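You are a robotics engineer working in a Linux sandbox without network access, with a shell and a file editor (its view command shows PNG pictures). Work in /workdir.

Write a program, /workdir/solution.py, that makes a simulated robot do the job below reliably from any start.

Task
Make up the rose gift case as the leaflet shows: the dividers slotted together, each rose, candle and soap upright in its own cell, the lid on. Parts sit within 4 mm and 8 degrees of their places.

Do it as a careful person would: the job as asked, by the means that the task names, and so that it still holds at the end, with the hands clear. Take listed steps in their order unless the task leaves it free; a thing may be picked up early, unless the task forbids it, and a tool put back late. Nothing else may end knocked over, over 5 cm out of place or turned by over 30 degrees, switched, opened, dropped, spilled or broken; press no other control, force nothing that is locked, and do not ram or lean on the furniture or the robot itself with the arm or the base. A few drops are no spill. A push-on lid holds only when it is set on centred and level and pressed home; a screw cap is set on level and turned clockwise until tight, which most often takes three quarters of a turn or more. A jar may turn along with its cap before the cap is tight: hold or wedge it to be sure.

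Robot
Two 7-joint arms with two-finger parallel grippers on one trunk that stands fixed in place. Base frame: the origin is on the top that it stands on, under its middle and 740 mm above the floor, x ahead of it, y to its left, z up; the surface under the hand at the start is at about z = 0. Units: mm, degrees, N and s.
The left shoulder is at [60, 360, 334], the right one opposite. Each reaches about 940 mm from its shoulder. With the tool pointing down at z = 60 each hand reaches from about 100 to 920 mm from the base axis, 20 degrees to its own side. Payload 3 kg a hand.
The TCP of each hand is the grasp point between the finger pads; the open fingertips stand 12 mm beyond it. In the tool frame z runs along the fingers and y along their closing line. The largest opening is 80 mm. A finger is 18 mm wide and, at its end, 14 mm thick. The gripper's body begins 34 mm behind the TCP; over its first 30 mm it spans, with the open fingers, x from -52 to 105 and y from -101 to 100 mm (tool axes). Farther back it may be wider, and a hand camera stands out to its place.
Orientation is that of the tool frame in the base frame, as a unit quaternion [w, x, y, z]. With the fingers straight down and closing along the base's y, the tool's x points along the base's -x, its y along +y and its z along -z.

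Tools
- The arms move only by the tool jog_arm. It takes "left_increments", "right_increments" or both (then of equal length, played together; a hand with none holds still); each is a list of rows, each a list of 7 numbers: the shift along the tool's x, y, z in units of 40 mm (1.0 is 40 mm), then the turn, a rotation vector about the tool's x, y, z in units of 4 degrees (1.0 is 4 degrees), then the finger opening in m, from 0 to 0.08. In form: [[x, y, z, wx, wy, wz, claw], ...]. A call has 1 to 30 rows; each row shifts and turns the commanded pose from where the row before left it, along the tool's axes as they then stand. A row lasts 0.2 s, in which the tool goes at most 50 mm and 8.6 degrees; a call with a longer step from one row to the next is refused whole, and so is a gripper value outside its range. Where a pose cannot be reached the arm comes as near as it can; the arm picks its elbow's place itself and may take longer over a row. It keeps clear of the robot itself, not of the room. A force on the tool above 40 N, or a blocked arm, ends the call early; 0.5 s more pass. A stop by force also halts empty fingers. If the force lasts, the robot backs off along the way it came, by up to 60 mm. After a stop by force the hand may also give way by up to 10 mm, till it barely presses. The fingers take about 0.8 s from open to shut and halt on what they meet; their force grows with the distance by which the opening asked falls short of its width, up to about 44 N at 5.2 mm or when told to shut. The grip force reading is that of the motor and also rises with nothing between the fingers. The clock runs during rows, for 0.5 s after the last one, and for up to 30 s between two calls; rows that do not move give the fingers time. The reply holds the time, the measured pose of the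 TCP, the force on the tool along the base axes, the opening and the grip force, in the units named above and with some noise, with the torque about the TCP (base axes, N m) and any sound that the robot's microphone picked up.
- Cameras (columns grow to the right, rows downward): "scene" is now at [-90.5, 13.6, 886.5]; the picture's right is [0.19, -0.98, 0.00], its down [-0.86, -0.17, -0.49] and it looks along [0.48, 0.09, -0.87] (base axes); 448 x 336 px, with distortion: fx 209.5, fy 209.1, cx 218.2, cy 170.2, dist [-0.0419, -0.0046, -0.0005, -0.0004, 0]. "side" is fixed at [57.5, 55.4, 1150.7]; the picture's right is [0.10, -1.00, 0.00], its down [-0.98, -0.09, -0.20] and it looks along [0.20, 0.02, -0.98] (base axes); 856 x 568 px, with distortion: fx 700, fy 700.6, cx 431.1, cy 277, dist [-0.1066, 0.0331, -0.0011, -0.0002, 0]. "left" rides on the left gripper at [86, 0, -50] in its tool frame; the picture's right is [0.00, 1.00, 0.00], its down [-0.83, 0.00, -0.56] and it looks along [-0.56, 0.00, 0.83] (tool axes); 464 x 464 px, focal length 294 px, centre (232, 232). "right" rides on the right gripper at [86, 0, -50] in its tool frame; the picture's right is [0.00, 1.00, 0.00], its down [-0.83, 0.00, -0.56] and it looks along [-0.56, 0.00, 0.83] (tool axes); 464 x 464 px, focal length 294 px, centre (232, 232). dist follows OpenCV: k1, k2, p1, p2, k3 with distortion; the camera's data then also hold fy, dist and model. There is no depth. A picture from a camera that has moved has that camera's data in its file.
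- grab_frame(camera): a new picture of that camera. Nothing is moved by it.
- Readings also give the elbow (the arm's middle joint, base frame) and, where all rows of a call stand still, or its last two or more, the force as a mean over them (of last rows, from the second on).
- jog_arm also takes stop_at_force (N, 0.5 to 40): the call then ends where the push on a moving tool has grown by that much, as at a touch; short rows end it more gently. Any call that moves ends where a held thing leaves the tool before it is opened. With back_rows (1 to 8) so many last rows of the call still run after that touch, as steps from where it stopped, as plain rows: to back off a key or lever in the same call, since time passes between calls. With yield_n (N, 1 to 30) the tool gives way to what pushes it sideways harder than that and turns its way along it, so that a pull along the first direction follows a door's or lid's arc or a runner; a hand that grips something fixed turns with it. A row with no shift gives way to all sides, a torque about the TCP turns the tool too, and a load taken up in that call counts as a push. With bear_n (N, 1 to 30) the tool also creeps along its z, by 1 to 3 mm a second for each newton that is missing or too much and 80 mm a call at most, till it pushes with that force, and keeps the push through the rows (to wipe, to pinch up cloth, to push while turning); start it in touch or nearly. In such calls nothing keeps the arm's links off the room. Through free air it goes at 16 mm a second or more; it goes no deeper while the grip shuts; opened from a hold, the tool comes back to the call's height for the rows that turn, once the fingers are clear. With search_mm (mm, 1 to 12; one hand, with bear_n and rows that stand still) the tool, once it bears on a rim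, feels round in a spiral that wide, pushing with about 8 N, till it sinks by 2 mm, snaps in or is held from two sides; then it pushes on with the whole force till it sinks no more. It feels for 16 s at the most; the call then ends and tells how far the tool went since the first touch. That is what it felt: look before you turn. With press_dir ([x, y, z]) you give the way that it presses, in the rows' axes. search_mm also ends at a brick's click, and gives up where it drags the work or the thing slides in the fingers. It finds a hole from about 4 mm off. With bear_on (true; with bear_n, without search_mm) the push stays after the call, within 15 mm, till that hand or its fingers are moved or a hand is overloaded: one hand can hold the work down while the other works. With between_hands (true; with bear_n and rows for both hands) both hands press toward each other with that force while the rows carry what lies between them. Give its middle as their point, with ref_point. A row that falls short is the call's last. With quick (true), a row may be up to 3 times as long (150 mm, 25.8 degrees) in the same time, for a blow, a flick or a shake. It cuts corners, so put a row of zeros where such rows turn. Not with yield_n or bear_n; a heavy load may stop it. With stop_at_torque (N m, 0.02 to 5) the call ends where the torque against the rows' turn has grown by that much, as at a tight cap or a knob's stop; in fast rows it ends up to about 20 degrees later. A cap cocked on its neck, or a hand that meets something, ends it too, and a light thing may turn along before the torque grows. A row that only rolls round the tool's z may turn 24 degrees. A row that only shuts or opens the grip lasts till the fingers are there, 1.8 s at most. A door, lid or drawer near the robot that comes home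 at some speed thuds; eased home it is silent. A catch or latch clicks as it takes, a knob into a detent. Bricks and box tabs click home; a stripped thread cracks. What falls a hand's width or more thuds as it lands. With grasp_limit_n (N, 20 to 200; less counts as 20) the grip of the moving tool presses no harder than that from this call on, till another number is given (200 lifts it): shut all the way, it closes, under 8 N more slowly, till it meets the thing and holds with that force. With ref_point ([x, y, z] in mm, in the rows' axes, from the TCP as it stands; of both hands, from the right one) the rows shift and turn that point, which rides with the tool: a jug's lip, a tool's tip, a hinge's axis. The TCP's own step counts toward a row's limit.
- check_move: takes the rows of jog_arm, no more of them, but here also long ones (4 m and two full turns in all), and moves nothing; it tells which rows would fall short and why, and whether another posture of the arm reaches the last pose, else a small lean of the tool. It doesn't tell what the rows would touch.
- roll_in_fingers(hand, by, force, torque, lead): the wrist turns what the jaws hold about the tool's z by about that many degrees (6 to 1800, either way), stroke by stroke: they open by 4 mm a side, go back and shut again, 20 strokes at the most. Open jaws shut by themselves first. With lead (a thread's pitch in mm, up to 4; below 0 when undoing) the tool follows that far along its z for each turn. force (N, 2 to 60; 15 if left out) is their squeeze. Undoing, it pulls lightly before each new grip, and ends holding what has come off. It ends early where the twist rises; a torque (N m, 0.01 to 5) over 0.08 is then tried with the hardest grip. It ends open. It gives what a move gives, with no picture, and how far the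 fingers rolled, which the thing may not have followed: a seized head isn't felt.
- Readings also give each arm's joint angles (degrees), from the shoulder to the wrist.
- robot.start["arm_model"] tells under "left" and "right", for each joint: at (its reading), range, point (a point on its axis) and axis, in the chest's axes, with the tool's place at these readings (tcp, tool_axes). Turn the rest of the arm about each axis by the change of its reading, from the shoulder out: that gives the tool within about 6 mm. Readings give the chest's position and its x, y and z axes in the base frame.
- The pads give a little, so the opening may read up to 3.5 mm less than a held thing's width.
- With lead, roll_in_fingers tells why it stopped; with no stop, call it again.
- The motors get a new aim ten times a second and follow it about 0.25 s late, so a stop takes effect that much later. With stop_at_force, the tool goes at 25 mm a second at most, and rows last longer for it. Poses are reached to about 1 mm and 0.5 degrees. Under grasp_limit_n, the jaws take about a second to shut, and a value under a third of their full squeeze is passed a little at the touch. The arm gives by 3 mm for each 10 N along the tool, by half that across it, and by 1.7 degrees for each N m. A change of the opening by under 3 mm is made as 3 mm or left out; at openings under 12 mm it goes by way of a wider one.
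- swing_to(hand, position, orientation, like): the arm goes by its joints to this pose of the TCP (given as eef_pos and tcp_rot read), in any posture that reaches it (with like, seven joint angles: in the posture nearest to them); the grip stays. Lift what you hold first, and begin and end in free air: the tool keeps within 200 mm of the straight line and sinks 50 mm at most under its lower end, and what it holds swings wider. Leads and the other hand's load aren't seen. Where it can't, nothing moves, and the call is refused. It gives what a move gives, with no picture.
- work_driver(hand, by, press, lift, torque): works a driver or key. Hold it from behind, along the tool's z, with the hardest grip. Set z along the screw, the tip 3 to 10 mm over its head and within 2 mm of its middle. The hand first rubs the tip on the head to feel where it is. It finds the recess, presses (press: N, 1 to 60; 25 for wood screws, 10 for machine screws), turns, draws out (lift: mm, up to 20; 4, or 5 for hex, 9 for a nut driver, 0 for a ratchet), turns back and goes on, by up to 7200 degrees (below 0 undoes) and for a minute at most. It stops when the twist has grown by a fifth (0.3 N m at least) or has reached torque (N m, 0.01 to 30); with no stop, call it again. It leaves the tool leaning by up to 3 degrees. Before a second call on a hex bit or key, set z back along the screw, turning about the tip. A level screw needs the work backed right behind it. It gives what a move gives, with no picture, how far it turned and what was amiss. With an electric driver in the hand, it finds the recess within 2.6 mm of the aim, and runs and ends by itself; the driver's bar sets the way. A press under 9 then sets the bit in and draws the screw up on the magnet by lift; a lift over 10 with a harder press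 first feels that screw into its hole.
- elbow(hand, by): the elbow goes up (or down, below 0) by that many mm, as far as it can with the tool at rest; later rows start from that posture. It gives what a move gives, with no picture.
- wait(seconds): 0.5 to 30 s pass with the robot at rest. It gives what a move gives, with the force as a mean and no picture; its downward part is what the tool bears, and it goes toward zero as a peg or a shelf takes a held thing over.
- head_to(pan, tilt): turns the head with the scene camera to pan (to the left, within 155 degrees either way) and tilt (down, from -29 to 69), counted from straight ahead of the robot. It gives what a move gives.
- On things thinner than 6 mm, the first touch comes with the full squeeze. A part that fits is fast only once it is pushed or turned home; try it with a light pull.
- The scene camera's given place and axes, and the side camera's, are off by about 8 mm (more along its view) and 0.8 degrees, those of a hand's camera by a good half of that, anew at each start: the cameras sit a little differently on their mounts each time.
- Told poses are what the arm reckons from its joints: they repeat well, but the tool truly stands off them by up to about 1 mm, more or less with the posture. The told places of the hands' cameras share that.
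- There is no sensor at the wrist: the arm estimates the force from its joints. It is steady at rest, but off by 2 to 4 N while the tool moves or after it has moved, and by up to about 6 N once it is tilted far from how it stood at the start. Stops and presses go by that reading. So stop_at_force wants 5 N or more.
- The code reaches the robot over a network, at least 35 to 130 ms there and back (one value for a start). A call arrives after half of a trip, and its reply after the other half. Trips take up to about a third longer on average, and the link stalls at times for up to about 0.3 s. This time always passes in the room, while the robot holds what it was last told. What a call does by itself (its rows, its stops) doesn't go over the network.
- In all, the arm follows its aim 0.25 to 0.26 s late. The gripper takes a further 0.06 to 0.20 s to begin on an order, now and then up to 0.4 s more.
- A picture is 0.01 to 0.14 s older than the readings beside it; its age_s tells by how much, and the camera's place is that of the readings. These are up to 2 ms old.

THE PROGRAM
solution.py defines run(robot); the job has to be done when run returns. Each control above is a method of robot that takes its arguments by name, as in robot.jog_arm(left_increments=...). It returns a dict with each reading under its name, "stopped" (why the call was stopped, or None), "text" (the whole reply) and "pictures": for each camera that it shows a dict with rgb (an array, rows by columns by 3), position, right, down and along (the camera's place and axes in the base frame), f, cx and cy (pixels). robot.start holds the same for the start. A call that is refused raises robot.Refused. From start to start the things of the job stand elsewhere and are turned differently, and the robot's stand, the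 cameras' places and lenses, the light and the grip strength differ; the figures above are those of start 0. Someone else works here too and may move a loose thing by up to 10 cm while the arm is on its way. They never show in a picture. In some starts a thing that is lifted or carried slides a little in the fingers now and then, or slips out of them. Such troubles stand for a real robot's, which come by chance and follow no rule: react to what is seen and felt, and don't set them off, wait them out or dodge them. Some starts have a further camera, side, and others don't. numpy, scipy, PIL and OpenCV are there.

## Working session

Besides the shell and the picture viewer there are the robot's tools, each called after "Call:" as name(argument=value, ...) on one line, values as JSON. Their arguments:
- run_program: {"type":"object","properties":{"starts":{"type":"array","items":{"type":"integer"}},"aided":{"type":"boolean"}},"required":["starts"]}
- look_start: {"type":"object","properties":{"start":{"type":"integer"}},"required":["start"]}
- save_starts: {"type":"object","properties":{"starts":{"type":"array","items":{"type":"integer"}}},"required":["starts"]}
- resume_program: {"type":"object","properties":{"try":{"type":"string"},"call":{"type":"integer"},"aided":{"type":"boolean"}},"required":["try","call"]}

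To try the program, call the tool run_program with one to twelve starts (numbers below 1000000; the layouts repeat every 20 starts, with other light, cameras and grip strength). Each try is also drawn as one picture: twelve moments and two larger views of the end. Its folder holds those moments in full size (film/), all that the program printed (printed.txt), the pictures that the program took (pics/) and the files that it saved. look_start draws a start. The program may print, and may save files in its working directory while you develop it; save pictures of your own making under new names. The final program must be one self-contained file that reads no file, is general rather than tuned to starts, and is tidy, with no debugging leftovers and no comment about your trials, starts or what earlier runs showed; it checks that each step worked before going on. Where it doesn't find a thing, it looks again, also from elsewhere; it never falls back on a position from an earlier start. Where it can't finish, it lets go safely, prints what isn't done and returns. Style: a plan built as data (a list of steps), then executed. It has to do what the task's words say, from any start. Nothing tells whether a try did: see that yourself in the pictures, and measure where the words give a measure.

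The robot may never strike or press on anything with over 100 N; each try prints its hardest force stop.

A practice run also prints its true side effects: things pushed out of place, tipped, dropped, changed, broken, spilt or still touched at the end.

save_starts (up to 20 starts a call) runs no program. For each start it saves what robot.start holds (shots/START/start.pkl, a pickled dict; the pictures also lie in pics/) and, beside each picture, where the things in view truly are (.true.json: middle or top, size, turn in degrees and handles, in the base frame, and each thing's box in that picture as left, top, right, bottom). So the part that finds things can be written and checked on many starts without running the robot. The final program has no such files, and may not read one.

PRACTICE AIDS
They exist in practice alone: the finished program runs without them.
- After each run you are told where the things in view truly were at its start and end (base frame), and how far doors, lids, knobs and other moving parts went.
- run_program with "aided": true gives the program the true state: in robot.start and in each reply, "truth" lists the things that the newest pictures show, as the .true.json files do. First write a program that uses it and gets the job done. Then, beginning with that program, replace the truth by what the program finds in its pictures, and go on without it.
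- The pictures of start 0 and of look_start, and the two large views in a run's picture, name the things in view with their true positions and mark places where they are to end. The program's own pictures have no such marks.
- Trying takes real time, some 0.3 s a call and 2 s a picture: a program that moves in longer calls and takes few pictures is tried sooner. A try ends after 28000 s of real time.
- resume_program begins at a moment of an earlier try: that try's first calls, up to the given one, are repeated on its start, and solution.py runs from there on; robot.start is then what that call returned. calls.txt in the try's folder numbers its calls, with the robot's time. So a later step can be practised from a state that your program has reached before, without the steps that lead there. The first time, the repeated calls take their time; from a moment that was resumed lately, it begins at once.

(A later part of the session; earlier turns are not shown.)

View /workdir/runs/023_start16/film.png

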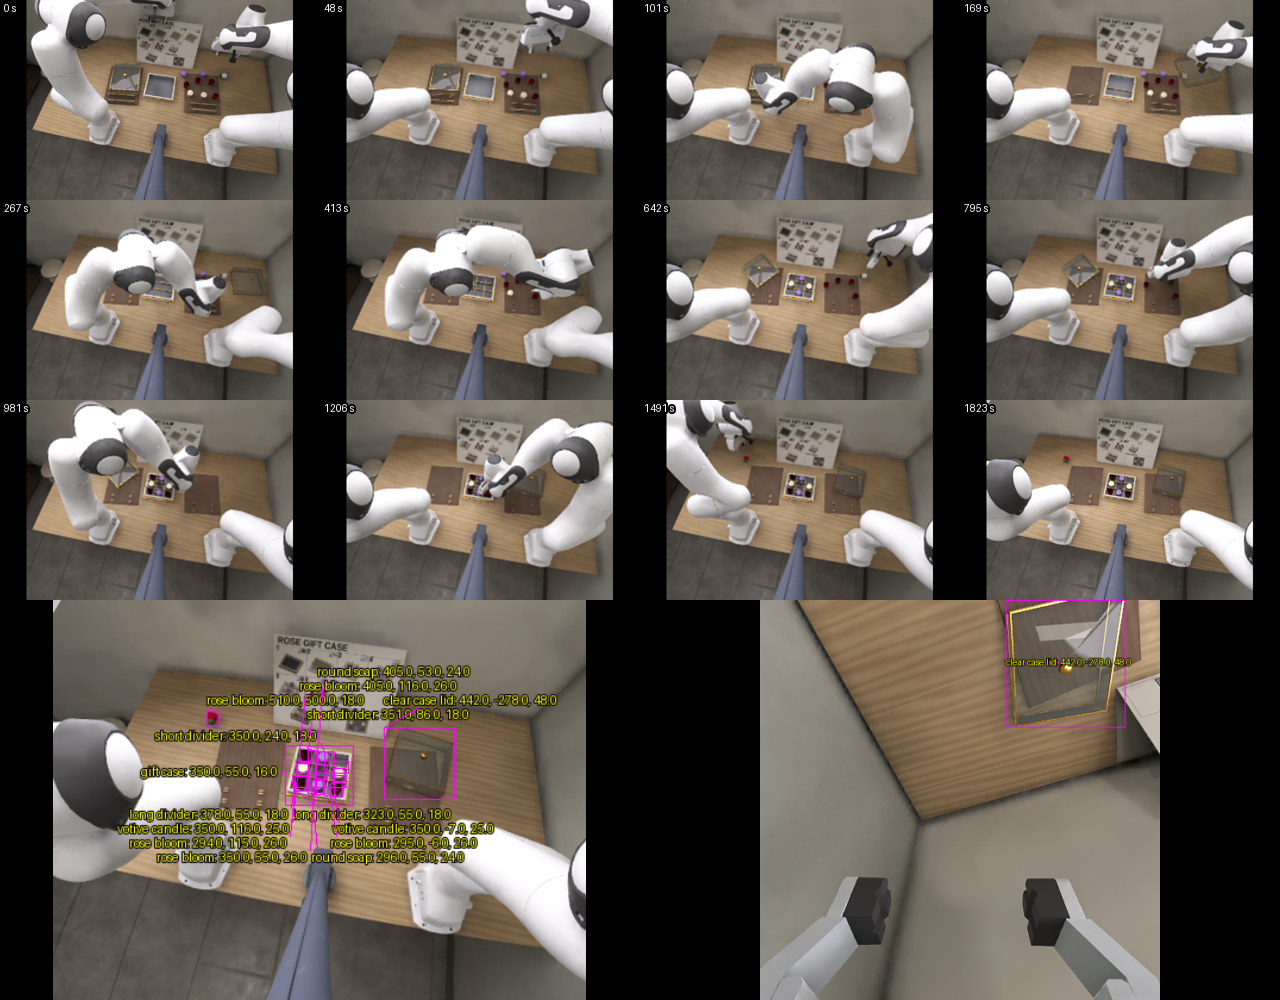

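```bash
cd /workdir; wc -l src/*; cat build.sh; grep -n "##" runs/023_start16/log.txt | head -60
```

```text
   273 src/a_geom.py
   391 src/b_motion.py
    78 src/c_parts.py
    74 src/collect.py
   168 src/d2_fallen.py
   586 src/d_vision.py
   328 src/e_scene.py
   694 src/f_job.py
    27 src/probe.py
    76 src/z_dev.py
  2695 total
# sh build.sh [experiment.py] [RUN STATE]
cd /workdir; cat src/a_geom.py src/b_motion.py src/c_parts.py src/d_vision.py src/d2_fallen.py src/e_scene.py src/f_job.py > final.py; cat final.py src/z_dev.py $1 > solution.py
if [ -n "$2" ]; then python3 - $2 $3 <<'P'
import pickle,zlib,base64,sys
d=pickle.load(open(f'runs/{sys.argv[1]}/data.pkl','rb'))['states'][int(sys.argv[2])]
open('solution.py','a').write('\nRESUME=%r\n'%base64.b64encode(zlib.compress(pickle.dumps(d))).decode());print('call',d['call'])
P
fi
python3 -c "import ast;ast.parse(open('solution.py').read())"
7:  ## 849 jog_a r 1197.5 [449.3  76.3 152.3] [ 22  45  26  84   3  91 -13] 2 F [-1.4 -2.2  0.1] w 52.5  
8:  ## 851 jog_a r 1199.7 [351.3  -5.4 104.1] [ 25  12  24 145 -12  24  -1] 7 F [-0.1 -1.5  0. ] w 52.5  
9:  ## 852 jog_a r 1200.5 [351.   -5.2 100.9] [ 25  13  24 145 -12  24  -1] 1 F [-1.7 -1.2  2. ] w 52.5  
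10:  ## 853 jog_a r 1203.5 [351.5  -5.7  43.7] [ 30  22  16 143 -22  17   6] 12 F [-1.5 -2.6  0.8] w 52.5  
11:  ## 854 jog_a r 1204.4 [351.9  -5.8  44.8] [ 30  22  17 143 -22  17   6] 1 F [-0.9 -2.  -1.2] w 52.5  
12:  ## 855 jog_a r 1206.4 [351.9  -6.1  44.6] [ 30  22  17 143 -21  16   6] 2 F [-2.3 -0.2 -1.3] w 36.6  
14:  ## 856 jog_a r 1207.4 [351.4  -6.   56.2] [ 28  20  19 144 -20  18   5] 2 F [ 0.4 -0.8 -1.6] w 36.6  
15:  ## 857 jog_a r 1208.9 [351.7  -6.2 106. ] [ 24  12  25 145 -11  24  -2] 4 F [-1.2 -2.2 -0.8] w 36.3  
16:  ## 859 jog_a r 1212.1 [365.9 225.2 106.2] [ 41  39  24 101 -21  44   0] 10 F [-2.  -2.  -1.5] w 36.6  
19:  ## 862 jog_a r 1215.1 [365.5 224.6  61.7] [ 42  44  22 100 -23  41   1] 5 F [-0.2 -0.6  0.9] w 36.6  
20:  ## 863 jog_a r 1217.4 [365.4 225.3  47.8] [ 43  45  21 100 -24  40   2] 20 F [-2.5 -1.7  0.7] w 36.6 stopped in row 8 (right hand): the force on the tool changed by as much as was asked; the commanded pose now lies on the row's line, as far along as the tool got 
22:  ## 864 jog_a r 1218.6 [365.4 225.3  47.7] [ 43  45  21 100 -24  40   2] 2 F [-2.5 -1.6  0.4] w 61.4  
23:  ## 865 jog_a r 1220.2 [365.6 224.9 108.1] [ 41  39  24 101 -21  44   0] 5 F [-1.4 -1.3  0.7] w 61.4  
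28:  ## 866 swing r 1224.8 [ 543.6 -330.   472.4] [  2 -13   4 113  -7  82   3] 0 F [-0.3  0.8 -2. ] w 61.4  
29:  ## 867 swing r 1226.3 [ 399.9 -470.6  560.5] [-13 -33  -3 117  -2  96   4] 0 F [-0.1 -1.  -0.4] w 61.4  
30:  ## 868 jog_a l 1227.4 [400.  469.8 560.2] [-13 -33  -3 117  -2  96   4] 2 F [ 2.2 -0.1 -0.9] w 53.3  
31:  ## 869 swing l 1230.2 [542.7 238.6 352.2] [-19   0  42 116 -25  83 -77] 0 F [-0.5 -1.3  1.3] w 53.3  
32:  ## 870 swing l 1233.4 [408.7 -15.1 105.1] [ -17   37   61  131  -52   42 -176] 0 F [1.8 0.  1.4] w 53.3  
33:  ## 872 jog_a l 1234.3 [408.6 -13.5 100.2] [ -16   37   61  131  -52   42 -176] 1 F [1.7 0.4 0.8] w 53.3  
34:  ## 873 jog_a l 1237.3 [409.2 -14.   43.6] [  -9   43   51  129  -60   38 -171] 12 F [ 1.8  0.6 -1.1] w 53.3  
35:  ## 874 jog_a l 1238.5 [409.5 -13.9  43.4] [  -9   43   51  129  -60   38 -171] 3 F [ 1.4  0.5 -1.1] w 53.3 stopped in row 3 (left hand): the force on the tool changed by as much as was asked; the commanded pose now lies on the row's line, as far along as the tool got 
36:  ## 875 jog_a l 1240.4 [408.4 -14.   43.2] [  -9   43   51  129  -60   38 -171] 2 F [ 1.5 -0.4 -1.5] w 37.0  
38:  ## 876 jog_a l 1241.4 [408.7 -13.9  54.9] [ -11   42   53  129  -59   38 -172] 2 F [ 0.4  0.8 -0.3] w 37.0  
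39:  ## 877 jog_a l 1242.8 [409.1 -13.8 104.8] [ -17   36   61  131  -52   42 -176] 4 F [ 1.9  2.  -1.6] w 37.0  
41:  ## 878 jog_a l 1244.2 [408.7 -13.3 130.3] [ -21   34   66  132  -48   44 -178] 3 F [ 1.5  0.8 -0.4] w 37.0  
44:  ## 880 jog_a l 1250.8 [530.9 499.9  95.5] [ -67   31   51  128  -37   50 -170] 25 F [1.1 0.2 0.6] w 37.0  
47:  ## 883 jog_a l 1253.9 [531.5 500.   52.2] [ -63   36   45  127  -42   47 -167] 5 F [ 0.6  0.  -0.9] w 37.0  
48:  ## 884 jog_a l 1256.3 [531.1 500.4  38.7] [ -62   38   44  126  -44   46 -166] 20 F [0.9 0.9 0.9] w 37.0 stopped in row 9 (left hand): the force on the tool changed by as much as was asked; the commanded pose now lies on the row's line, as far along as the tool got 
50:  ## 885 jog_a l 1257.5 [531.1 500.4  38.7] [ -62   38   44  126  -44   46 -166] 2 F [ 1.2  1.  -0.2] w 61.0  
51:  ## 886 jog_a l 1259.1 [539.3 500.   98. ] [ -66   31   50  127  -36   51 -170] 5 F [ 1.9 -0.2 -0.4] w 61.0  
52:  ## 887 swing l 1263.5 [440.8 251.3 230.7] [-38  -3  50 135  11  75 -22] 0 F [ 1.6  0.7 -0.7] w 61.0  
54:  ## 891 jog_a l 1266.7 [396.7 152.4 231.1] [-30  -5  65 135  -5  74  16] 5 F [1.3 0.9 1.7] w 61.0  
59:  ## 894 swing l 1274.8 [400.  470.1 560.5] [-26 -33   6 117   3  96  -2] 0 F [0.6 0.3 1. ] w 61.0  
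60:  ## 895 jog_a r 1276.3 [ 399.8 -470.3  560.4] [-13 -33  -3 117  -2  96   4] 2 F [-0.8 -1.8 -0.2] w 53.6  
61:  ## 896 swing r 1277.8 [ 399.4 -470.6  650.8] [-13 -26  -3  97  -2 109   4] 0 F [ 0.9 -3.5 -1.3] w 53.6  
62:  ## 897 swing r 1280.0 [537.6  42.8 325.3] [ 23  16  22 100 -15  68 -10] 0 F [-0.3 -2.4 -0.3] w 53.6  
63:  ## 898 swing r 1281.3 [363. 225. 197.] [ 36  31  30 100 -19  54 -16] 0 F [-0.6 -1.4  1. ] w 53.6  
64:  ## 899 swing r 1282.4 [364.1 225.2 107.4] [ 38  40  27 101 -24  45 -13] 0 F [-0.9 -2.2  1. ] w 53.6  
67:  ## 903 jog_a r 1284.8 [365.3 225.4 103.6] [ 39  40  26 101 -24  45 -13] 1 F [-2.4 -2.3  1.4] w 53.6  
68:  ## 904 jog_a r 1287.8 [364.5 225.4  45.7] [ 41  46  24  99 -27  40 -12] 12 F [ 0.  -0.3  0.7] w 53.6  
69:  ## 905 jog_a r 1288.7 [365.6 225.7  47.2] [ 41  46  24  99 -26  40 -11] 1 F [ 1.5 -1.5 -0.8] w 53.6  
70:  ## 906 jog_a r 1289.5 [364.6 225.3  46.9] [ 41  46  24  99 -27  40 -12] 1 F [ 0.8 -1.6 -0.2] w 53.6  
71:  ## 907 jog_a r 1291.5 [364.8 225.4  47.1] [ 41  46  24  99 -27  40 -12] 2 F [ 0.6 -1.4 -0.1] w 37.0  
73:  ## 908 jog_a r 1292.5 [364.3 225.4  59.1] [ 40  45  24 100 -26  41 -12] 2 F [-3.1 -3.3 -0.4] w 37.0  
74:  ## 909 jog_a r 1293.9 [364.1 225.6 109. ] [ 39  39  27 101 -24  45 -13] 4 F [ 0.1 -2.1 -1.1] w 37.0  
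75:  ## 911 jog_a r 1297.0 [349.7  -6.4 103.4] [ 27  12  22 146 -11  24  11] 10 F [-0.2 -1.9 -0.9] w 37.0  
78:  ## 914 jog_a r 1299.4 [348.8  -7.1  85.8] [ 28  15  20 145 -14  22  13] 2 F [-0.1 -2.7  0.7] w 37.0  
79:  ## 915 jog_a r 1300.2 [349.8  -6.8  86.4] [ 27  15  21 145 -13  21  12] 1 F [-1.4 -2.6  0.1] w 37.0  
80:  ## 916 jog_a r 1301.1 [350.1  -6.9  86.9] [ 28  14  20 145 -14  21  13] 1 F [-3.  -2.9  1.2] w 37.0  
81:  ## 917 jog_a r 1301.9 [349.   -6.5  86. ] [ 28  15  20 145 -14  21  13] 1 F [-2.7 -1.6  0.6] w 37.0  
82:  ## 918 jog_a r 1305.5 [349.5  -6.6  44.1] [ 32  22  15 144 -21  16  18] 15 F [-1.2 -1.4  1.4] w 37.0  
84:  ## 919 jog_a r 1306.8 [349.5  -6.6  44.1] [ 32  22  15 144 -21  16  18] 2 F [-1.1 -1.5  1.7] w 53.3  
85:  ## 920 jog_a r 1308.4 [349.4  -6.6 104.6] [ 26  11  23 146 -11  24  10] 5 F [-1.7 -2.9 -0.1] w 53.3  
86:  ## 921 swing r 1311.5 [ 448.5 -434.8  516.9] [ -8 -29  -1 120  -3  88   5] 0 F [-0.5 -2.   0.3] w 53.3  
87:  ## 922 swing r 1312.5 [ 400.7 -469.9  559.5] [-13 -33  -4 117  -2  96   4] 0 F [ 1.4 -1.4  0.6] w 53.3  
88:  ## 923 swing l 1315.4 [436.2 -16.4 147.6] [ 45  23   0 113   1  66   0] 0 F [ 1.2 -0.2  0.8] w 61.0  
89:  ## 924 swing l 1316.5 [386.4 -53.   95.6] [ 53  29  -1 112   0  63   0] 0 F [ 0.4 -0.1  0.4] w 61.0  
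96:  ## 927 swing l 1319.6 [426.5 259.8 159.3] [ 27  13 -18 130  16  80   8] 0 F [ 2.  -0.8  0.3] w 61.0  
97:  ## 928 swing l 1322.3 [543.7 503.5 236.9] [ 16   7 -35 124  11  63  54] 0 F [2.2 1.1 0. ] w 61.0  
99:  ## 931 swing l 1325.7 [368.6 543.  215.2] [-20  14 -14 122   5 100  30] 0 F [5.  1.  0.3] w 61.0  
```

```bash
cd /workdir; cat src/f_job.py
```

```text
# ---------------------------------------------------------------- the plan

@dataclass(frozen=True)
class Step:
    """One part and its place in the case, in cells from the middle."""
    kind: str
    cell: tuple = (0, 0)

    def __str__(self):
        return self.kind if self.kind == 'lid' else f'{self.kind} at {self.cell}'

    def frame(self, case):
        z = LID_SEAT if self.kind == 'lid' else CASE_FLOOR
        return case.frame @ pose([*CELL * self.cell, z], turn(2, 90 * (self.kind == 'short divider')))

    def tool(self, case, hold, spin):
        """Where a hand lets go of the part; its fingers stay over the dividers."""
        lift = max(ROUND_GRIP - hold[2, 3], 0) if self.kind in PROFILES else 0
        return self.frame(case) @ pose(lift * UP, turn(2, spin)) @ hold


LID_SEAT = 12.0
PLAN = [
    Step('long divider', (0, 0.5)), Step('long divider', (0, -0.5)),
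    Step('short divider', (0.5, 0)), Step('short divider', (-0.5, 0)),
    Step('candle', (1, 0)), Step('candle', (-1, 0)),
    Step('soap', (0, 1)), Step('soap', (0, -1)),
    Step('white rose', (0, 0)),
    Step('red rose', (1, 1)), Step('red rose', (1, -1)), Step('red rose', (-1, 1)), Step('red rose', (-1, -1)),
    Step('lid'),
]
TRIES_A_STEP = 20


# ---------------------------------------------------------------- ways to hold the parts

@dataclass(frozen=True)
class Handling:
    opening: float  # of the fingers on their way to the part
    force: float  # of the grip
    widths: tuple  # between which the fingers stand when they hold it
    slack: float = 0.0  # by how much it may be measured off its place


HANDLING = {**dict.fromkeys(DIVIDERS, Handling(12, 200, (0.8, 4.5), 3.2)),
            **dict.fromkeys(PROFILES, Handling(53, 20, (26, 46), 2.5)),
            'soap': Handling(56, 20, (26, 46), 2.5), 'lid': Handling(44, 200, (15, 25), 4.5),
            'fallen divider': Handling(20, 200, (0.8, 4.5)), 'flat divider': Handling(38, 20, (21, 28))}
ROUND_GRIP = CASE_TOP + 1.5 + FINGERTIP - CASE_FLOOR  # the height of the grip at which the fingers clear the dividers
APPROACH = 60.0  # how far over its place a part is carried, or the hand looks before it picks
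CLEAR = 42.0  # how far over its place a part still touches nothing


def is_lying(thing):
    return thing.kind in PROFILES and tilt_of(thing.frame) > 35


def is_flat(thing):
    return thing.kind in DIVIDERS and abs(thing.frame[2, 1]) > 0.82


def handling_of(thing):
    if thing.fallen and thing.kind in DIVIDERS:
        return HANDLING['flat divider' if is_flat(thing) else 'fallen divider']
    return HANDLING[thing.kind]


def over(tool):
    """The way straight down to a pose."""
    return [shifted(tool, APPROACH * UP), tool]


def toward(tool):
    """The way along the fingers to a pose."""
    return [shifted(tool, -APPROACH * unit(tool[:3, 2] - 0.5 * UP)), tool]


def fits_between_fingers(thing, hold):
    points = carry(inverse(hold), surface_points(thing.kind))
    return box_gaps(finger_boxes(handling_of(thing).opening), points).min() > 2


def divider_holds(thing):
    """Holds between a divider's slots and above its holders: best deep, near its middle, with an end in sight."""
    offsets = (18, 45, 60, 72) if thing.kind == 'long divider' else (12, 45, 55, 66)
    stands = [(8 * rank, offset, pitch) for (rank, offset), pitch in product(enumerate(offsets), (0, 12, -12, 24))]
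    stands += [(32, -offset, pitch) for offset, pitch in product((offsets[0], offsets[-1] + 9), (24, 34, 45, 54))]
    below = np.vstack([surface_points('holder'), sheet_points((100, 7), 4, 7)])
    for (cost, offset, pitch), depth, flip in product(stands, (19, 14, 10), (0, 180)):
        height = DIVIDER_HEIGHT - depth + FINGERTIP * np.cos(np.radians(pitch))
        hold = pose(rot=turn(2, flip)) @ pose((-offset, 0, height), pointing_down(0, pitch))
        if box_gaps(finger_boxes(0), carry(inverse(hold), below)).min() > 1:
            yield 1.5 * depth - cost - 0.4 * abs(pitch), hold


def fallen_divider_holds(thing):
    """Holds on a divider by its edges if it lies flat, else by its faces; the fingers may come askew to it."""
    roll = bearing((thing.frame[2, 2], -thing.frame[2, 1]))
    if is_flat(thing):
        side, near, depths = 90 * np.sign(roll), DIVIDER_THICKNESS / 2, (-2,)
    else:
        side, near, depths = 180 * round(roll / 180), DIVIDER_HEIGHT / 2, (16, 10)
    for offset, flip, share, depth in product(range(-72, 73, 12), (0, 180), (0, 0.5, 1), depths):
        askew = share * (roll - side)
        hold = (pose(middle_of(thing.kind), turn(0, side)) @ pose((near - depth / 2) * UP, turn(0, askew) @ turn(2, flip))
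                @ pose((-offset, 0, FINGERTIP - depth / 2), pointing_down(0)))
        if fits_between_fingers(thing, hold):
            yield 1.5 * depth - 0.7 * abs(askew) - 0.15 * abs(offset - 58), hold


def upright_holds(thing):
    """Holds on a round part from its top; on the short soap with its bevel, deeper where there is room."""
    for roll, pitch, deeper in product(range(0, 360, 15), (0, 10, -10), (0, 5.5) if thing.kind == 'soap' else (0,)):
        height = ROUND_GRIP + 0.15 * abs(pitch) - deeper
        yield 8 * deeper - abs(pitch), pose(height * UP, pointing_down(roll, pitch))


def lying_holds(thing):
    """Holds on a lying round part with the fingers level, leaning toward its top; shallow ones as a last resort."""
    upward = thing.frame[2, :3]
    for pitch, flip, rise in product(range(-70, 75, 5), (0, 180), (0, 10, 17)):
        hold = pose(28 * UP + rise * upward, pointing_down(bearing(-upward) + flip, pitch))
        if (thing.frame @ hold)[2, 2] < -0.5:
            yield -0.5 * abs(pitch - 45) - 2 * rise, hold


def overhead_holds(thing):
    """Holds from above on a round part however it lies: across its widest part, or by its ends if they are flat.

    They are best deep, and leaning if it is upside down."""
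    tapered, axis = 'rose' in thing.kind, thing.frame[:3, 2]
    middle = carry(thing.frame, (ROSE_SHOULDER if tapered and abs(axis[2]) < 0.5 else WAIST) * UP)
    rises = (8, 14, np.clip(CASE_FLOOR + ROUND_GRIP - middle[2], 17, 23))
    for roll, pitch, rise in product(range(0, 360, 10), (0, 45, -45) if axis[2] < -0.5 else (0,), rises):
        hold = inverse(thing.frame) @ pose(middle + rise * UP, pointing_down(bearing(axis) + roll, pitch))
        endwise = abs(hold[2, 1])
        if (endwise < 0.2 or endwise > 0.97 and not tapered) and fits_between_fingers(thing, hold):
            yield 0.3 * abs(pitch) - rise - 60 * endwise * (1 - endwise), hold


def lid_holds(thing):
    for roll in range(0, 360, 45):
        yield 0, pose((LID_TOP + 2.5 + FINGERTIP) * UP, pointing_down(roll))


def picks_of(thing):
    if thing.kind in DIVIDERS:
        holds = fallen_divider_holds if thing.fallen else divider_holds
    elif thing.kind == 'lid':
        holds = lid_holds
    elif thing.fallen or tilt_of(thing.frame) > 125:
        holds = overhead_holds
    else:
        holds = lying_holds if is_lying(thing) else upright_holds
    return [Option(score, toward(thing.frame @ hold), thing, hold) for score, hold in holds(thing)]


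def drags_of(thing, clutter):
    """Ways for shut fingers to draw a divider along the ground, scored by the room on the way and at its end."""
    points = thing.points()
    walls = cKDTree(clutter.points[clutter.points[:, 2] > points[:, 2].min() + 4, :2])
    for along, way in product(range(-70, 71, 35), circle_points(1, 0, 12)):
        spot = thing.middle() + along * thing.frame[:3, 0] + 4 * way
        near = norm((points - spot)[:, :2]) < 22
        gaps = np.array([walls.query((points + step * way)[:, :2])[0] for step in (10, 30, 55)])
        score = min(gaps[-1, near].min(), 30) + 4 * min(gaps.min(), 6) - 0.2 * abs(spot[0] + 55 * way[0] - 380)
        for roll in range(0, 360, 90):
            tool = pose((*spot[:2], points[near, 2].max() + FINGERTIP + 3), pointing_down(yaw_of(thing.frame) + roll))
            yield Option(score, over(tool) + [shifted(tool, 55 * way)])


def squared(hold, kind):
    """A hold as it is once the fingers have shut and drawn the part to their middle."""
    if kind in DIVIDERS:
        closing = hold[:3, 1]
        nearest = np.sign(closing) * (np.arange(3) == np.abs(closing).argmax())
        hold = pose(hold[:3, 3], Rotation.align_vectors([nearest], [closing])[0].as_matrix() @ hold[:3, :3])
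    return hold @ pose((0, (middle_of(kind) - hold[:3, 3]) @ hold[:3, 1], 0))


def resting(kind, hold, tilt):
    """The pose over a spot of a held part that stands upright there, lies on its side (90) or is upside down (180)."""
    upward = -hold[:3, 2] if kind in PROFILES else (0, np.copysign(1, -hold[1, 2]))
    frame = about(middle_of(kind), pose(rot=turn(0, tilt) @ turn(2, 90 - bearing(upward))))
    tips = carry(frame @ hold, FINGERTIP * UP)[2] - 5
    return shifted(frame, -min(carry(frame, surface_points(kind))[:, 2].min(), tips) * UP)


def offset_from(place, thing):
    """How far the worst point of a thing is from where it belongs."""
    kind = thing.kind
    points = (edge_marks(DIVIDERS[kind])[[0, -1], :3] if kind in DIVIDERS
              else corners(LID_SIDES, LID_TOP) if kind == 'lid' else [(0, 0, 30)])
    return cKDTree(carry(place, points)).query(carry(thing.frame, points))[0].max()


# ---------------------------------------------------------------- doing it

class Job:
    def __init__(self, robot):
        self.robot = robot
        self.arms = [Arm(robot, name) for name in ('right', 'left')]
        self.scene = Scene()
        self.arm = self.arms[0]  # the one that works; the other one rests
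        self.held, self.hold = None, None  # the thing in its hand, and the tool's pose in that thing's frame
        self.done = set()  # the steps whose parts have been seen at their places
        self.doubted = set()  # the kinds of which something has been dropped or was not as it seemed
        self.failures = 0  # since the last step was done
        self.random = np.random.default_rng(0)

    def jitter(self, size=None):
        """Noise for choices, growing with the failures, so that what fails is not repeated just as it was."""
        return self.random.normal(0, min(self.failures, 4), size)

    # ---- the two arms

    def other(self, arm):
        return self.arms[arm is self.arms[0]]

    def use(self, arm):
        """Makes one arm the working one, with the other out of its way."""
        if arm is not self.arm:
            self.rest(self.other(arm))
            self.arm = arm
        return arm

    def rest(self, arm):
        other, rot = self.other(arm), pointing_down(arm.side * 20)
        arm.neighbour = other.body()
        try:
            arm.reach_any([Option(0, [pose((x, arm.side * 470, 560), rot)]) for x in (400, 440)], self.scene.clutter())
        finally:
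            other.neighbour = arm.body()

    def looker(self, point):
        """The arm that is best placed to look at a point."""
        return self.use(min(self.arms, key=lambda arm: abs(norm((point - arm.chain.shoulder)[:2]) - 470)
                            - 130 * (arm is self.arm) + 30 * self.jitter()))

    # ---- finding things

    def prepare(self):
        scene, surveys = self.scene, []
        for arm in self.arms:
            arm.move(shifted(arm.aim, [min(0, 520 - arm.aim[0, 3]), 0, max(0, 330 - arm.aim[2, 3])]), speed=200)
            self.other(arm).neighbour = arm.body()
        for arm in self.arms[::-1]:
            surveys.append(scene.survey(self.use(arm)))
            scene.calibrate(arm, surveys[-1])
            scene.note_ground(surveys[-1])
        scene.note_room()
        scene.note_leaflet(sum(surveys, []))
        for views in surveys:
            scene.update(views)
        LOG(scene.room[:, 1], [(thing.kind, *thing.middle().round().tolist(), round(tilt_of(thing.frame))) for thing in scene.things])

    def is_missing(self, kind):
        return len(self.scene.all(kind)) < sum(step.kind == kind for step in PLAN)

    def search(self, kind):
        """Looks for a missing thing: where it last was, in the case, and all over the table; returns if it is found."""
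        scene, looks = self.scene, []
        if kind in scene.last_seen:
            spot = scene.last_seen[kind] + 12 * self.jitter(3) * (1, 1, 0)
            looks += [lambda: scene.look_for_divider(self.looker(spot), kind, spot)] * (kind in DIVIDERS)
            looks += [lambda: scene.look_around(self.looker(spot), spot)]
            looks += [lambda: scene.look_in_case(self.looker(scene.one('case').middle()), kind)] * (kind in PROFILES)
        for arm in (self.arm, self.other(self.arm)):
            looks += [lambda arm=arm: scene.update(scene.survey(self.use(arm), self.random.uniform(330, 420)))]
        for look in looks:
            self.tries(f'looking for a {kind}', look)
            if not self.is_missing(kind):
                return True
        return False

    def find(self, kind):
        """The loose things of a kind that are best taken next, where a new look shows them."""
        scene = self.scene

        def urgency(thing):
            return int(tilt_of(thing.frame) > 11) + is_lying(thing)

        if not scene.loose(kind):
            raise Trouble(f'no {kind} is to be seen')
        first = min(reversed(scene.loose(kind)), key=lambda thing: urgency(thing) + 0.3 * self.jitter())
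        spot = first.middle() + (40 * (kind in DIVIDERS), 0, LID_TOP * (kind == 'lid'))
        seen = scene.look_around(self.looker(spot), spot, yaw_of(first.frame) if kind in DIVIDERS else None)
        things = sorted([thing for thing in seen if thing.kind == kind], key=urgency)
        LOG('found', [(thing.kind, *thing.middle().round().tolist(), round(tilt_of(thing.frame))) for thing in seen])
        if not things:
            scene.forget(first)
            raise Trouble(f'the {kind} is not where it was')
        if kind in PROFILES and (tilt_of(things[0].frame) > 11 or kind in self.doubted):
            scene.look_closely(self.arm, things[0])
            LOG('closely', things[0].middle(), tilt_of(things[0].frame), things[0].frame[:3, 2])
            return things[:1]
        return [thing for thing in things if urgency(thing) == urgency(things[0])]

    # ---- picking up

    def choose(self, things, places, without=()):
        """Pairs of an arm and a pick from which one of `places(arm, hold)` can be reached, the best first."""
        scene, fitting, ranked = self.scene, [], []
        for thing in things:
            picks = [replace(pick, score=pick.score + 2 * self.jitter()) for pick in picks_of(thing)]
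            opening = handling_of(thing).opening
            if thing.fallen and thing.kind in PROFILES:
                picks = scene.clutter(thing, *without, *scene.all('case', *DIVIDERS)).let_through(picks, opening, 2.5)
            gap = 0.5 if thing.fallen or thing.step else 2.0
            fitting += scene.clutter(thing, *without).let_through(picks, opening, gap)
        clutter = scene.clutter(*without)
< truncated lines 314-396 >
...-1) for flip in spins]
            options = [Option(0, over(step.tool(case, hold, spin)), spin=spin) for spin in spins]
            return clutter.let_through(options, HANDLING[step.kind].opening, 0.5)

        return ways

    def spare_places(self, thing, tilts=(0,), away_from=NO_POINTS):
        """As `places`, but for a free spot and for each of some tilts in turn; see `resting`."""
        frames, rooms = self.scene.free_places(thing, away_from)
        spins = pose(rot=turn(2, np.arange(0, 360, 45 if thing.kind in PROFILES else 180)))
        clutter, noise = self.scene.clutter(thing), self.random.normal(0, 2.5, len(frames))
        nearness = -0.03 * norm(frames[:, :3, 3] - thing.middle())

        def ways(arm, hold):
            options = []
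            for tilt in tilts:
                scores = nearness + (0.15 if tilt else 0.03) * rooms - tilt
                tools = frames[:, None] @ (spins @ resting(thing.kind, hold, tilt) @ hold)
                wrists = (tools @ (0, 0, -WRIST_TO_TCP, 1))[..., :2] - arm.chain.shoulder[:2]
                costs = 0.04 * np.abs(norm(wrists) - 480) - (scores + noise)[:, None]
                options += [Option(scores[k], over(tools[k, spin]))
                            for k, spin in zip(*np.unravel_index(np.argsort(costs, None)[:160], costs.shape))]
            return clutter.let_through(options, handling_of(thing).opening + 8, 4)

        return ways

    def carry_to(self, places):
        arm, clutter = self.arm, self.scene.clutter()
        option = arm.reach_any(arm.rank_onward(arm.posture, places(arm, self.hold), clutter, count=6), clutter)
        self.check_grip()
        return option

    def release(self, wider=0.0):
        arm, thing, opening = self.arm, self.in_hand(), handling_of(self.held).opening + wider
        thing.fallen = thing.kind in DIVIDERS and tilt_of(thing.frame) > 30
        self.scene.things.append(thing)
        self.note_hold(None, None)
        arm.grip(opening)
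        arm.move(toward(arm.aim)[0], speed=80)
        return thing

    def put_down(self, places):
        """Sets the held thing down at a free spot."""
        arm, tool = self.arm, self.carry_to(places).way[1]
        LOG('put down at', tool[:3, 3], tilt_of(tool))
        SNAP(arm, 'put down')
        arm.move(shifted(tool, 16 * UP), speed=70)
        left = arm.feel(-46 * UP, 8, speed=12)
        LOG('left', left - 30)
        self.release(wider=8)

    def empty_hand(self):
        if self.held:
            self.put_down(self.spare_places(self.held, (0, *self.tilts_for(self.held))))

    def let_go(self):
        """Lowers the held thing where it is until it rests on something, and opens the hand."""
        if self.held:
            self.arm.feel(-self.arm.tool[2, 3] * UP, 8)
            self.release()

    # ---- clearing up what lies or has fallen

    @staticmethod
    def tilts_for(thing):
        """The ways other than upright that a thing may be put down without being the worse for it."""
        return [tilt for tilt in (90, 180) if tilt < tilt_of(thing.frame) + 55]

    def clear_up(self, things):
        """Brings one of some things a stage nearer to standing upright on a free spot."""
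        first, tilts = things[0], self.tilts_for(things[0])
        if not (self.set_aside(things) or self.turn_over(first) or self.make_room(things)
                or any(self.set_aside([first], [tilt]) for tilt in tilts) or self.make_room([first], tilts)
                or first.kind in DIVIDERS and first.fallen and self.drag(first)):
            if first.fallen:
                self.scene.forget(first)
            raise Trouble(f'neither hand can get at the {first.kind}')

    def set_aside(self, things, tilts=(0,), away_from=NO_POINTS):
        """Sets the first of some things that a hand can get at on a free spot; returns whether it did."""
        for thing in things:
            places = self.spare_places(thing, tilts, away_from)
            if self.take([thing], places):
                self.put_down(places)
                return True
        return False

    def make_room(self, things, tilts=(0,), depth=1):
        """Moves what is most in the way of the best pick on a clear table, or in its way; returns whether it did."""
        others = [thing for thing in self.scene.all('lid', *PROFILES)
                  if thing not in things and (things[0].fallen or not thing.step)]
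        for _, pick in self.choose(things, self.spare_places(things[0], tilts), others)[:1]:
            tool, boxes = pick.way[1], np.vstack([HAND_BOXES, finger_boxes(handling_of(pick.thing).opening)])
            gaps = {thing: box_gaps(boxes, carry(inverse(tool), thing.points())).min() for thing in others}
            near = sorted([thing for thing in others if gaps[thing] < 60], key=gaps.get)
            for thing in filter(is_lying, near[:2]):
                self.scene.look_closely(self.looker(thing.middle()), thing)
            return (self.set_aside(near, (0,), np.vstack([carry(tool, box_corners(boxes)), pick.thing.points()]))
                    or any(self.make_room([thing], depth=depth - 1) for thing in near[:2 * depth]))
        return False

    def drag(self, thing):
        """Presses on a divider that the fingers cannot get around and draws it into the open; returns if it did."""
        clutter = self.scene.clutter(thing)
        options = clutter.let_through([replace(option, score=option.score + 2 * self.jitter())
                                       for option in drags_of(thing, clutter)], 0, 1)
        for arm in (self.arm, self.other(self.arm)):
            for option in arm.rank(options, clutter, count=3):
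                _, start, end = option.way
                self.use(arm).grip(0)
                if arm.reach(option.way, self.scene.clutter()):
                    self.scene.forget(thing)
                    arm.move(shifted(start, 8 * UP), speed=60)
                    arm.feel(-25 * UP, 6, speed=10)
                    arm.jog(arm.rows([shifted(arm.aim, (end - start)[:3, 3])], speed=25), bear_n=7)
                    arm.aim = arm.tool
                    arm.move(over(arm.aim)[0])
                    return True
        return False

    def offers(self, arm, hold):
        """The ways to hold a divider out by one end so that the other hand can take the other end from its top."""
        taker, options, clutter = self.other(arm), [], self.scene.clutter()
        outward = hold[0, 3] * np.sign(hold[0, 0])
        grip = pose(rot=turn(2, 180 * (hold[0, 3] < 0))) @ pose((min(outward - 120, -58), 0, 22), pointing_down(0))
        for x, lean, yaw in product((380, 450), (45, 90), (0, 180)) if outward > 44 else ():
            tool = pose((x, 0, 300), turn(0, -taker.side * lean) @ pointing_down(yaw))
            for score, _ in taker.stances([tool @ pose(-APPROACH * UP), tool], clutter)[:1]:
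                options.append(Option(score, [tool @ inverse(grip) @ hold], hold=grip))
        return best_first(option for option in options if option.way[0][2, 2] < 0.1)

    def turn_over(self, thing):
        """Stands a divider that is flat or upside down on a free spot, by way of both hands; returns whether it did."""
        if not (thing.kind in DIVIDERS and tilt_of(thing.frame) > 50 and self.take([thing], self.offers)):
            return False
        giver, taker, grip = self.arm, self.other(self.arm), self.carry_to(self.offers).hold
        offered, upright = self.in_hand(), Thing(thing.kind, pose(thing.middle() * (1, 1, 0)))
        way, clutter = [offered.frame @ grip @ pose(-APPROACH * UP), offered.frame @ grip], self.scene.clutter()
        taker.neighbour = giver.body()
        taker.grip(HANDLING['fallen divider'].opening)
        try:
            taker.reach_any([Option(0, way)], Clutter(np.vstack([clutter.points, offered.points()]), clutter.room))
            taker.move(way[1], speed=25, stop_at_force=8)
            SNAP(taker, 'hand over')
            taker.grip(0, grasp_limit_n=handling_of(upright).force)
            if not self.grips(taker, upright):
                raise Trouble(f'the fingers did not shut on the {thing.kind}')
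            self.note_hold(None, None)
            self.arm = taker
            self.note_hold(upright, grip)
        finally:
            idle = self.other(self.arm)
            idle.grip(idle.width + 16)
            idle.move(idle.aim @ pose(-APPROACH * UP), speed=80)
            self.rest(idle)
        self.empty_hand()
        self.rest(taker)
        return True

    # ---- setting a part in the case

    def measure_hold(self):
        """Takes a picture of the held thing and notes how it sits in the fingers; returns the picture."""
        arm, kind = self.arm, self.held.kind
        view = arm.look()
        if kind not in DIVIDERS:
            return view
        for lift in (28, 28, 0):
            shift = near_end_shift(view, kind, self.in_hand().frame, 18)
            LOG('shift', shift)
            if shift is not None and (abs(shift) < 4 or abs(self.hold[0, 3]) < 30):
                self.note_hold(self.held, pose((-shift, 0, 0)) @ self.hold)
                return view
            if lift:
                arm.move(shifted(arm.aim, lift * UP))
                view = arm.look()
        if shift is None:
            return view
        raise Trouble(f'the {kind} does not sit well in the fingers')

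    def hover_over(self, step):
        """Brings the held thing over its place and measures both anew; returns the tool's pose at that place."""
        scene, arm = self.scene, self.arm
        for _ in range(3):
            spin = self.carry_to(self.places(step)).spin
            if scene.track_case([self.measure_hold()], [] if step.kind == 'lid' else self.in_hand().solids()):
                return step.tool(scene.one('case'), self.hold, spin)
            arm.move(shifted(arm.aim, 60 * UP))
            scene.find_case(arm)
        raise Trouble('the case does not stay in sight')

    def set_in(self, step):
        """Lowers the held thing onto its place and lets go of it. A divider that sticks is tried a bit to each side."""
        arm, tool = self.arm, self.hover_over(step)
        for nudge in (0, 1.5, -1.5) if step.kind in DIVIDERS else (0,):
            above = shifted(tool, CLEAR * UP + nudge * self.in_hand().frame[:3, 0])
            arm.move(above, speed=60)
            arm.settle(above)
            arm.feel(-(CLEAR + 4 * (step.kind == 'lid')) * UP, 8, speed=15)
            LOG('lowered', arm.force, arm.tool[:3, 3] - tool[:3, 3])
            self.check_grip()
            if arm.tool[2, 3] - tool[2, 3] < 11:
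                self.release().step = step
                return
        raise Trouble(f'the {step.kind} does not go in')

    def placed(self, step):
        return next((thing for thing in self.scene.things if thing.step == step), None)

    def check(self, step, leeway=0.0):
        """Measures a part that was set in the case; unless it is at its place, it has to come out again."""
        scene, thing = self.scene, self.placed(step)
        self.done.discard(step)
        spot = [*CELL * step.cell, LID_SEAT + LID_TOP if step.kind == 'lid' else CASE_TOP]
        arm = self.looker(thing.middle()) if self.failures else self.arm
        views = scene.inspect(arm, spot, *((145, 0) if step.kind in PROFILES else (220, 140)))
        place = step.frame(scene.one('case'))
        frame = scene.measure_placed(step.kind, place, views)
        if frame is None:
            scene.forget(thing)
            raise Trouble(f'the {step.kind} is not to be seen at its place')
        thing.frame = frame
        LOG('offset', offset_from(place, thing))
        if offset_from(place, thing) > HANDLING[step.kind].slack + leeway:
            thing.step, thing.fallen = None, True
            raise Trouble(f'the {step.kind} is off its place')
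        self.done.add(step)

    # ---- the steps

    def attempt(self, step):
        """Works toward a step: does it, or clears away one thing that keeps it from being done."""
        self.empty_hand()
        if self.scene.fallen():
            return self.clear_up(self.scene.fallen()[:1])
        if any(self.search(kind) for kind in {*self.scene.last_seen, 'lid', step.kind} if self.is_missing(kind)):
            for thing in self.scene.fallen():
                if thing.kind == step.kind in DIVIDERS and offset_from(step.frame(self.scene.one('case')), thing) < 7:
                    thing.step, thing.fallen = step, False  # it has dropped into its grooves
            return
        if not self.placed(step):
            for earlier in PLAN:
                if step.kind == 'lid' and earlier.kind in PROFILES and self.scene.one('lid'):
                    self.check(earlier, leeway=0.7)
            things = self.find(step.kind)
            if things[0].fallen or is_lying(things[0]) or not self.take(things, self.places(step)):
                return self.clear_up(things)
            self.set_in(step)
        self.check(step)
        self.failures = 0

    def recover(self, trouble):
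        """Notes if the held thing is gone, and takes the hand up out of whatever went wrong."""
        arm = self.arm
        self.failures += 1
        if self.held and (isinstance(trouble, Lost) or not self.grips(arm, self.held)):
            self.doubted.add(self.held.kind)
            self.scene.forget(self.in_hand())
            self.note_hold(None, None)
        if arm.tool[2, 3] < 130:
            arm.move(shifted(arm.aim, min(130 - arm.tool[2, 3], 70) * UP), speed=60)

    def tries(self, what, action, *arguments):
        """Does something and returns whether it went through; if not, says why and backs out of it."""
        try:
            action(*arguments)
            return True
        except (Trouble, ValueError, IndexError, self.robot.Refused) as trouble:
            print(f'{what}: {trouble}')
            LOG('TROUBLE', trouble, '' if isinstance(trouble, Trouble) else traceback.format_exc())
            with suppress(Trouble, self.robot.Refused):
                self.recover(trouble)
            return False

    def to_do(self):
        return [step for step in PLAN if step not in self.done]

    def work(self):
        if not any(self.tries('first look', self.prepare) for _ in range(3)):
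            return
        tries = dict.fromkeys(PLAN, 0)
        while self.to_do() and tries[self.to_do()[0]] < TRIES_A_STEP:
            step = self.to_do()[0]
            tries[step] += 1
            LOG('=====', step)
            self.tries(step, self.attempt, step)

    def finish(self):
        """Leaves the hands empty and clear of the work."""
        if not self.tries('putting down', self.empty_hand):
            self.tries('letting go', self.let_go)
        self.tries('going to rest', self.rest, self.arm)


def run(robot):
    job = Job(robot)
    job.work()
    job.finish()
    print('Not done: ' + ', '.join(map(str, job.to_do())) if job.to_do() else 'The gift case is made up.')
```

```bash
cd /workdir; sed -n 312,400p src/f_job.py
```

```text
            fitting += scene.clutter(thing, *without).let_through(picks, opening, gap)
        clutter = scene.clutter(*without)
        for arm in self.arms:
            fitting.sort(key=lambda pick: 0.06 * abs(arm.swerve(pick.way[1])) - pick.score)
            enough, liking = len(ranked) + 3, 6 * (arm is self.arm) + 4 * self.jitter()
            for pick in arm.rank(fitting, clutter, count=20):
                onward = arm.rank_onward(pick.posture, places(arm, pick.hold), clutter)
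                if onward:
                    ranked.append((pick.score + 0.5 * onward[0].score + liking, arm, pick))
                if len(ranked) == enough:
                    break
        LOG('choose', len(fitting), [(a.name[0], round(s)) for s, a, _ in ranked])
        return [(arm, pick) for _, arm, pick in top_rated(ranked)]

    def take(self, things, places):
        """Picks one of some things up; returns False if neither hand can get at any of them."""
        for arm, pick in self.choose(things, places):
            thing = pick.thing
            LOG('hold', arm.name, thing.kind, thing.middle(), pick.hold[:3, 3], tilt_of(pick.hold), yaw_of(pick.hold), pick.posture)
            self.use(arm).grip(handling_of(thing).opening)
            if arm.reach(pick.way, self.scene.clutter()):
                there = thing.fallen or thing.step or self.scene.confirm(thing, arm.look())
                self.scene.forget(thing)
                self.done.discard(thing.step)
                if not there:
                    self.doubted.add(thing.kind)
                    raise Trouble(f'the {thing.kind} is not where it was')
                self.grasp(thing, toward(thing.frame @ pick.hold))
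                return True
        return False

    def grasp(self, thing, way):
        """Goes in along a way, shuts the fingers on a thing and lifts it."""
        arm, handling = self.arm, handling_of(thing)
        arm.move(between(*way, 0.05))
        if arm.feel(way[1][:3, 3] - arm.aim[:3, 3], 10, speed=25) > 3:
            arm.move(way[0])
            raise Trouble(f'the fingers met something on their way to the {thing.kind}')
        if is_flat(thing):
            arm.feel(FINGERTIP * arm.tool[:3, 2], 6, speed=8)
        elif thing.fallen and is_lying(thing):
            arm.feel(-3.5 * UP, 6, speed=8)
        else:
            arm.settle(way[1], 0.8)
        arm.grip(0, grasp_limit_n=handling.force)
        LOG('gripped', arm.width)
        if not self.grips(arm, thing):
            arm.grip(handling.opening)
            arm.move(way[0])
            raise Trouble(f'the fingers did not shut on the {thing.kind}')
        if thing.kind in DIVIDERS and not thing.fallen and thing.frame[2, 3] > MAT_TOP / 2:
            self.scene.things.append(Thing('holder', thing.frame))
        self.note_hold(thing, squared(inverse(thing.frame) @ arm.tool, thing.kind))
        arm.move(shifted(arm.aim, 12 * UP), speed=40)
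        arm.move(shifted(arm.aim, 50 * UP))
        self.check_grip()

    @staticmethod
    def grips(arm, thing):
        least, most = handling_of(thing).widths
        return least < arm.width < most

    def check_grip(self):
        if not self.grips(self.arm, self.held):
            raise Lost(f'the {self.held.kind} has slipped out')

    def note_hold(self, thing, hold):
        self.held, self.hold = thing, hold
        self.arm.load = boxes_around(carry(inverse(hold), surface_points(thing.kind))) if thing else NO_BOXES

    def in_hand(self):
        """The held thing where it now is."""
        return Thing(self.held.kind, self.arm.tool @ inverse(self.hold))

    # ---- putting down

    def places(self, step):
        """A function that gives the ways to set a part, held somehow, at its place in the case."""
        scene = self.scene
        case, clutter = scene.one('case'), scene.clutter(*scene.all(*DIVIDERS) * (step.kind in PROFILES))

        def ways(arm, hold):
            spins = (0, 180)
            if step.kind in PROFILES:
                spins = [side * bearing(CELL) + flip - bearing(-hold[:3, 0]) for side in (1, -1) for flip in spins]
            options = [Option(0, over(step.tool(case, hold, spin)), spin=spin) for spin in spins]
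            return clutter.let_through(options, HANDLING[step.kind].opening, 0.5)

        return ways
```

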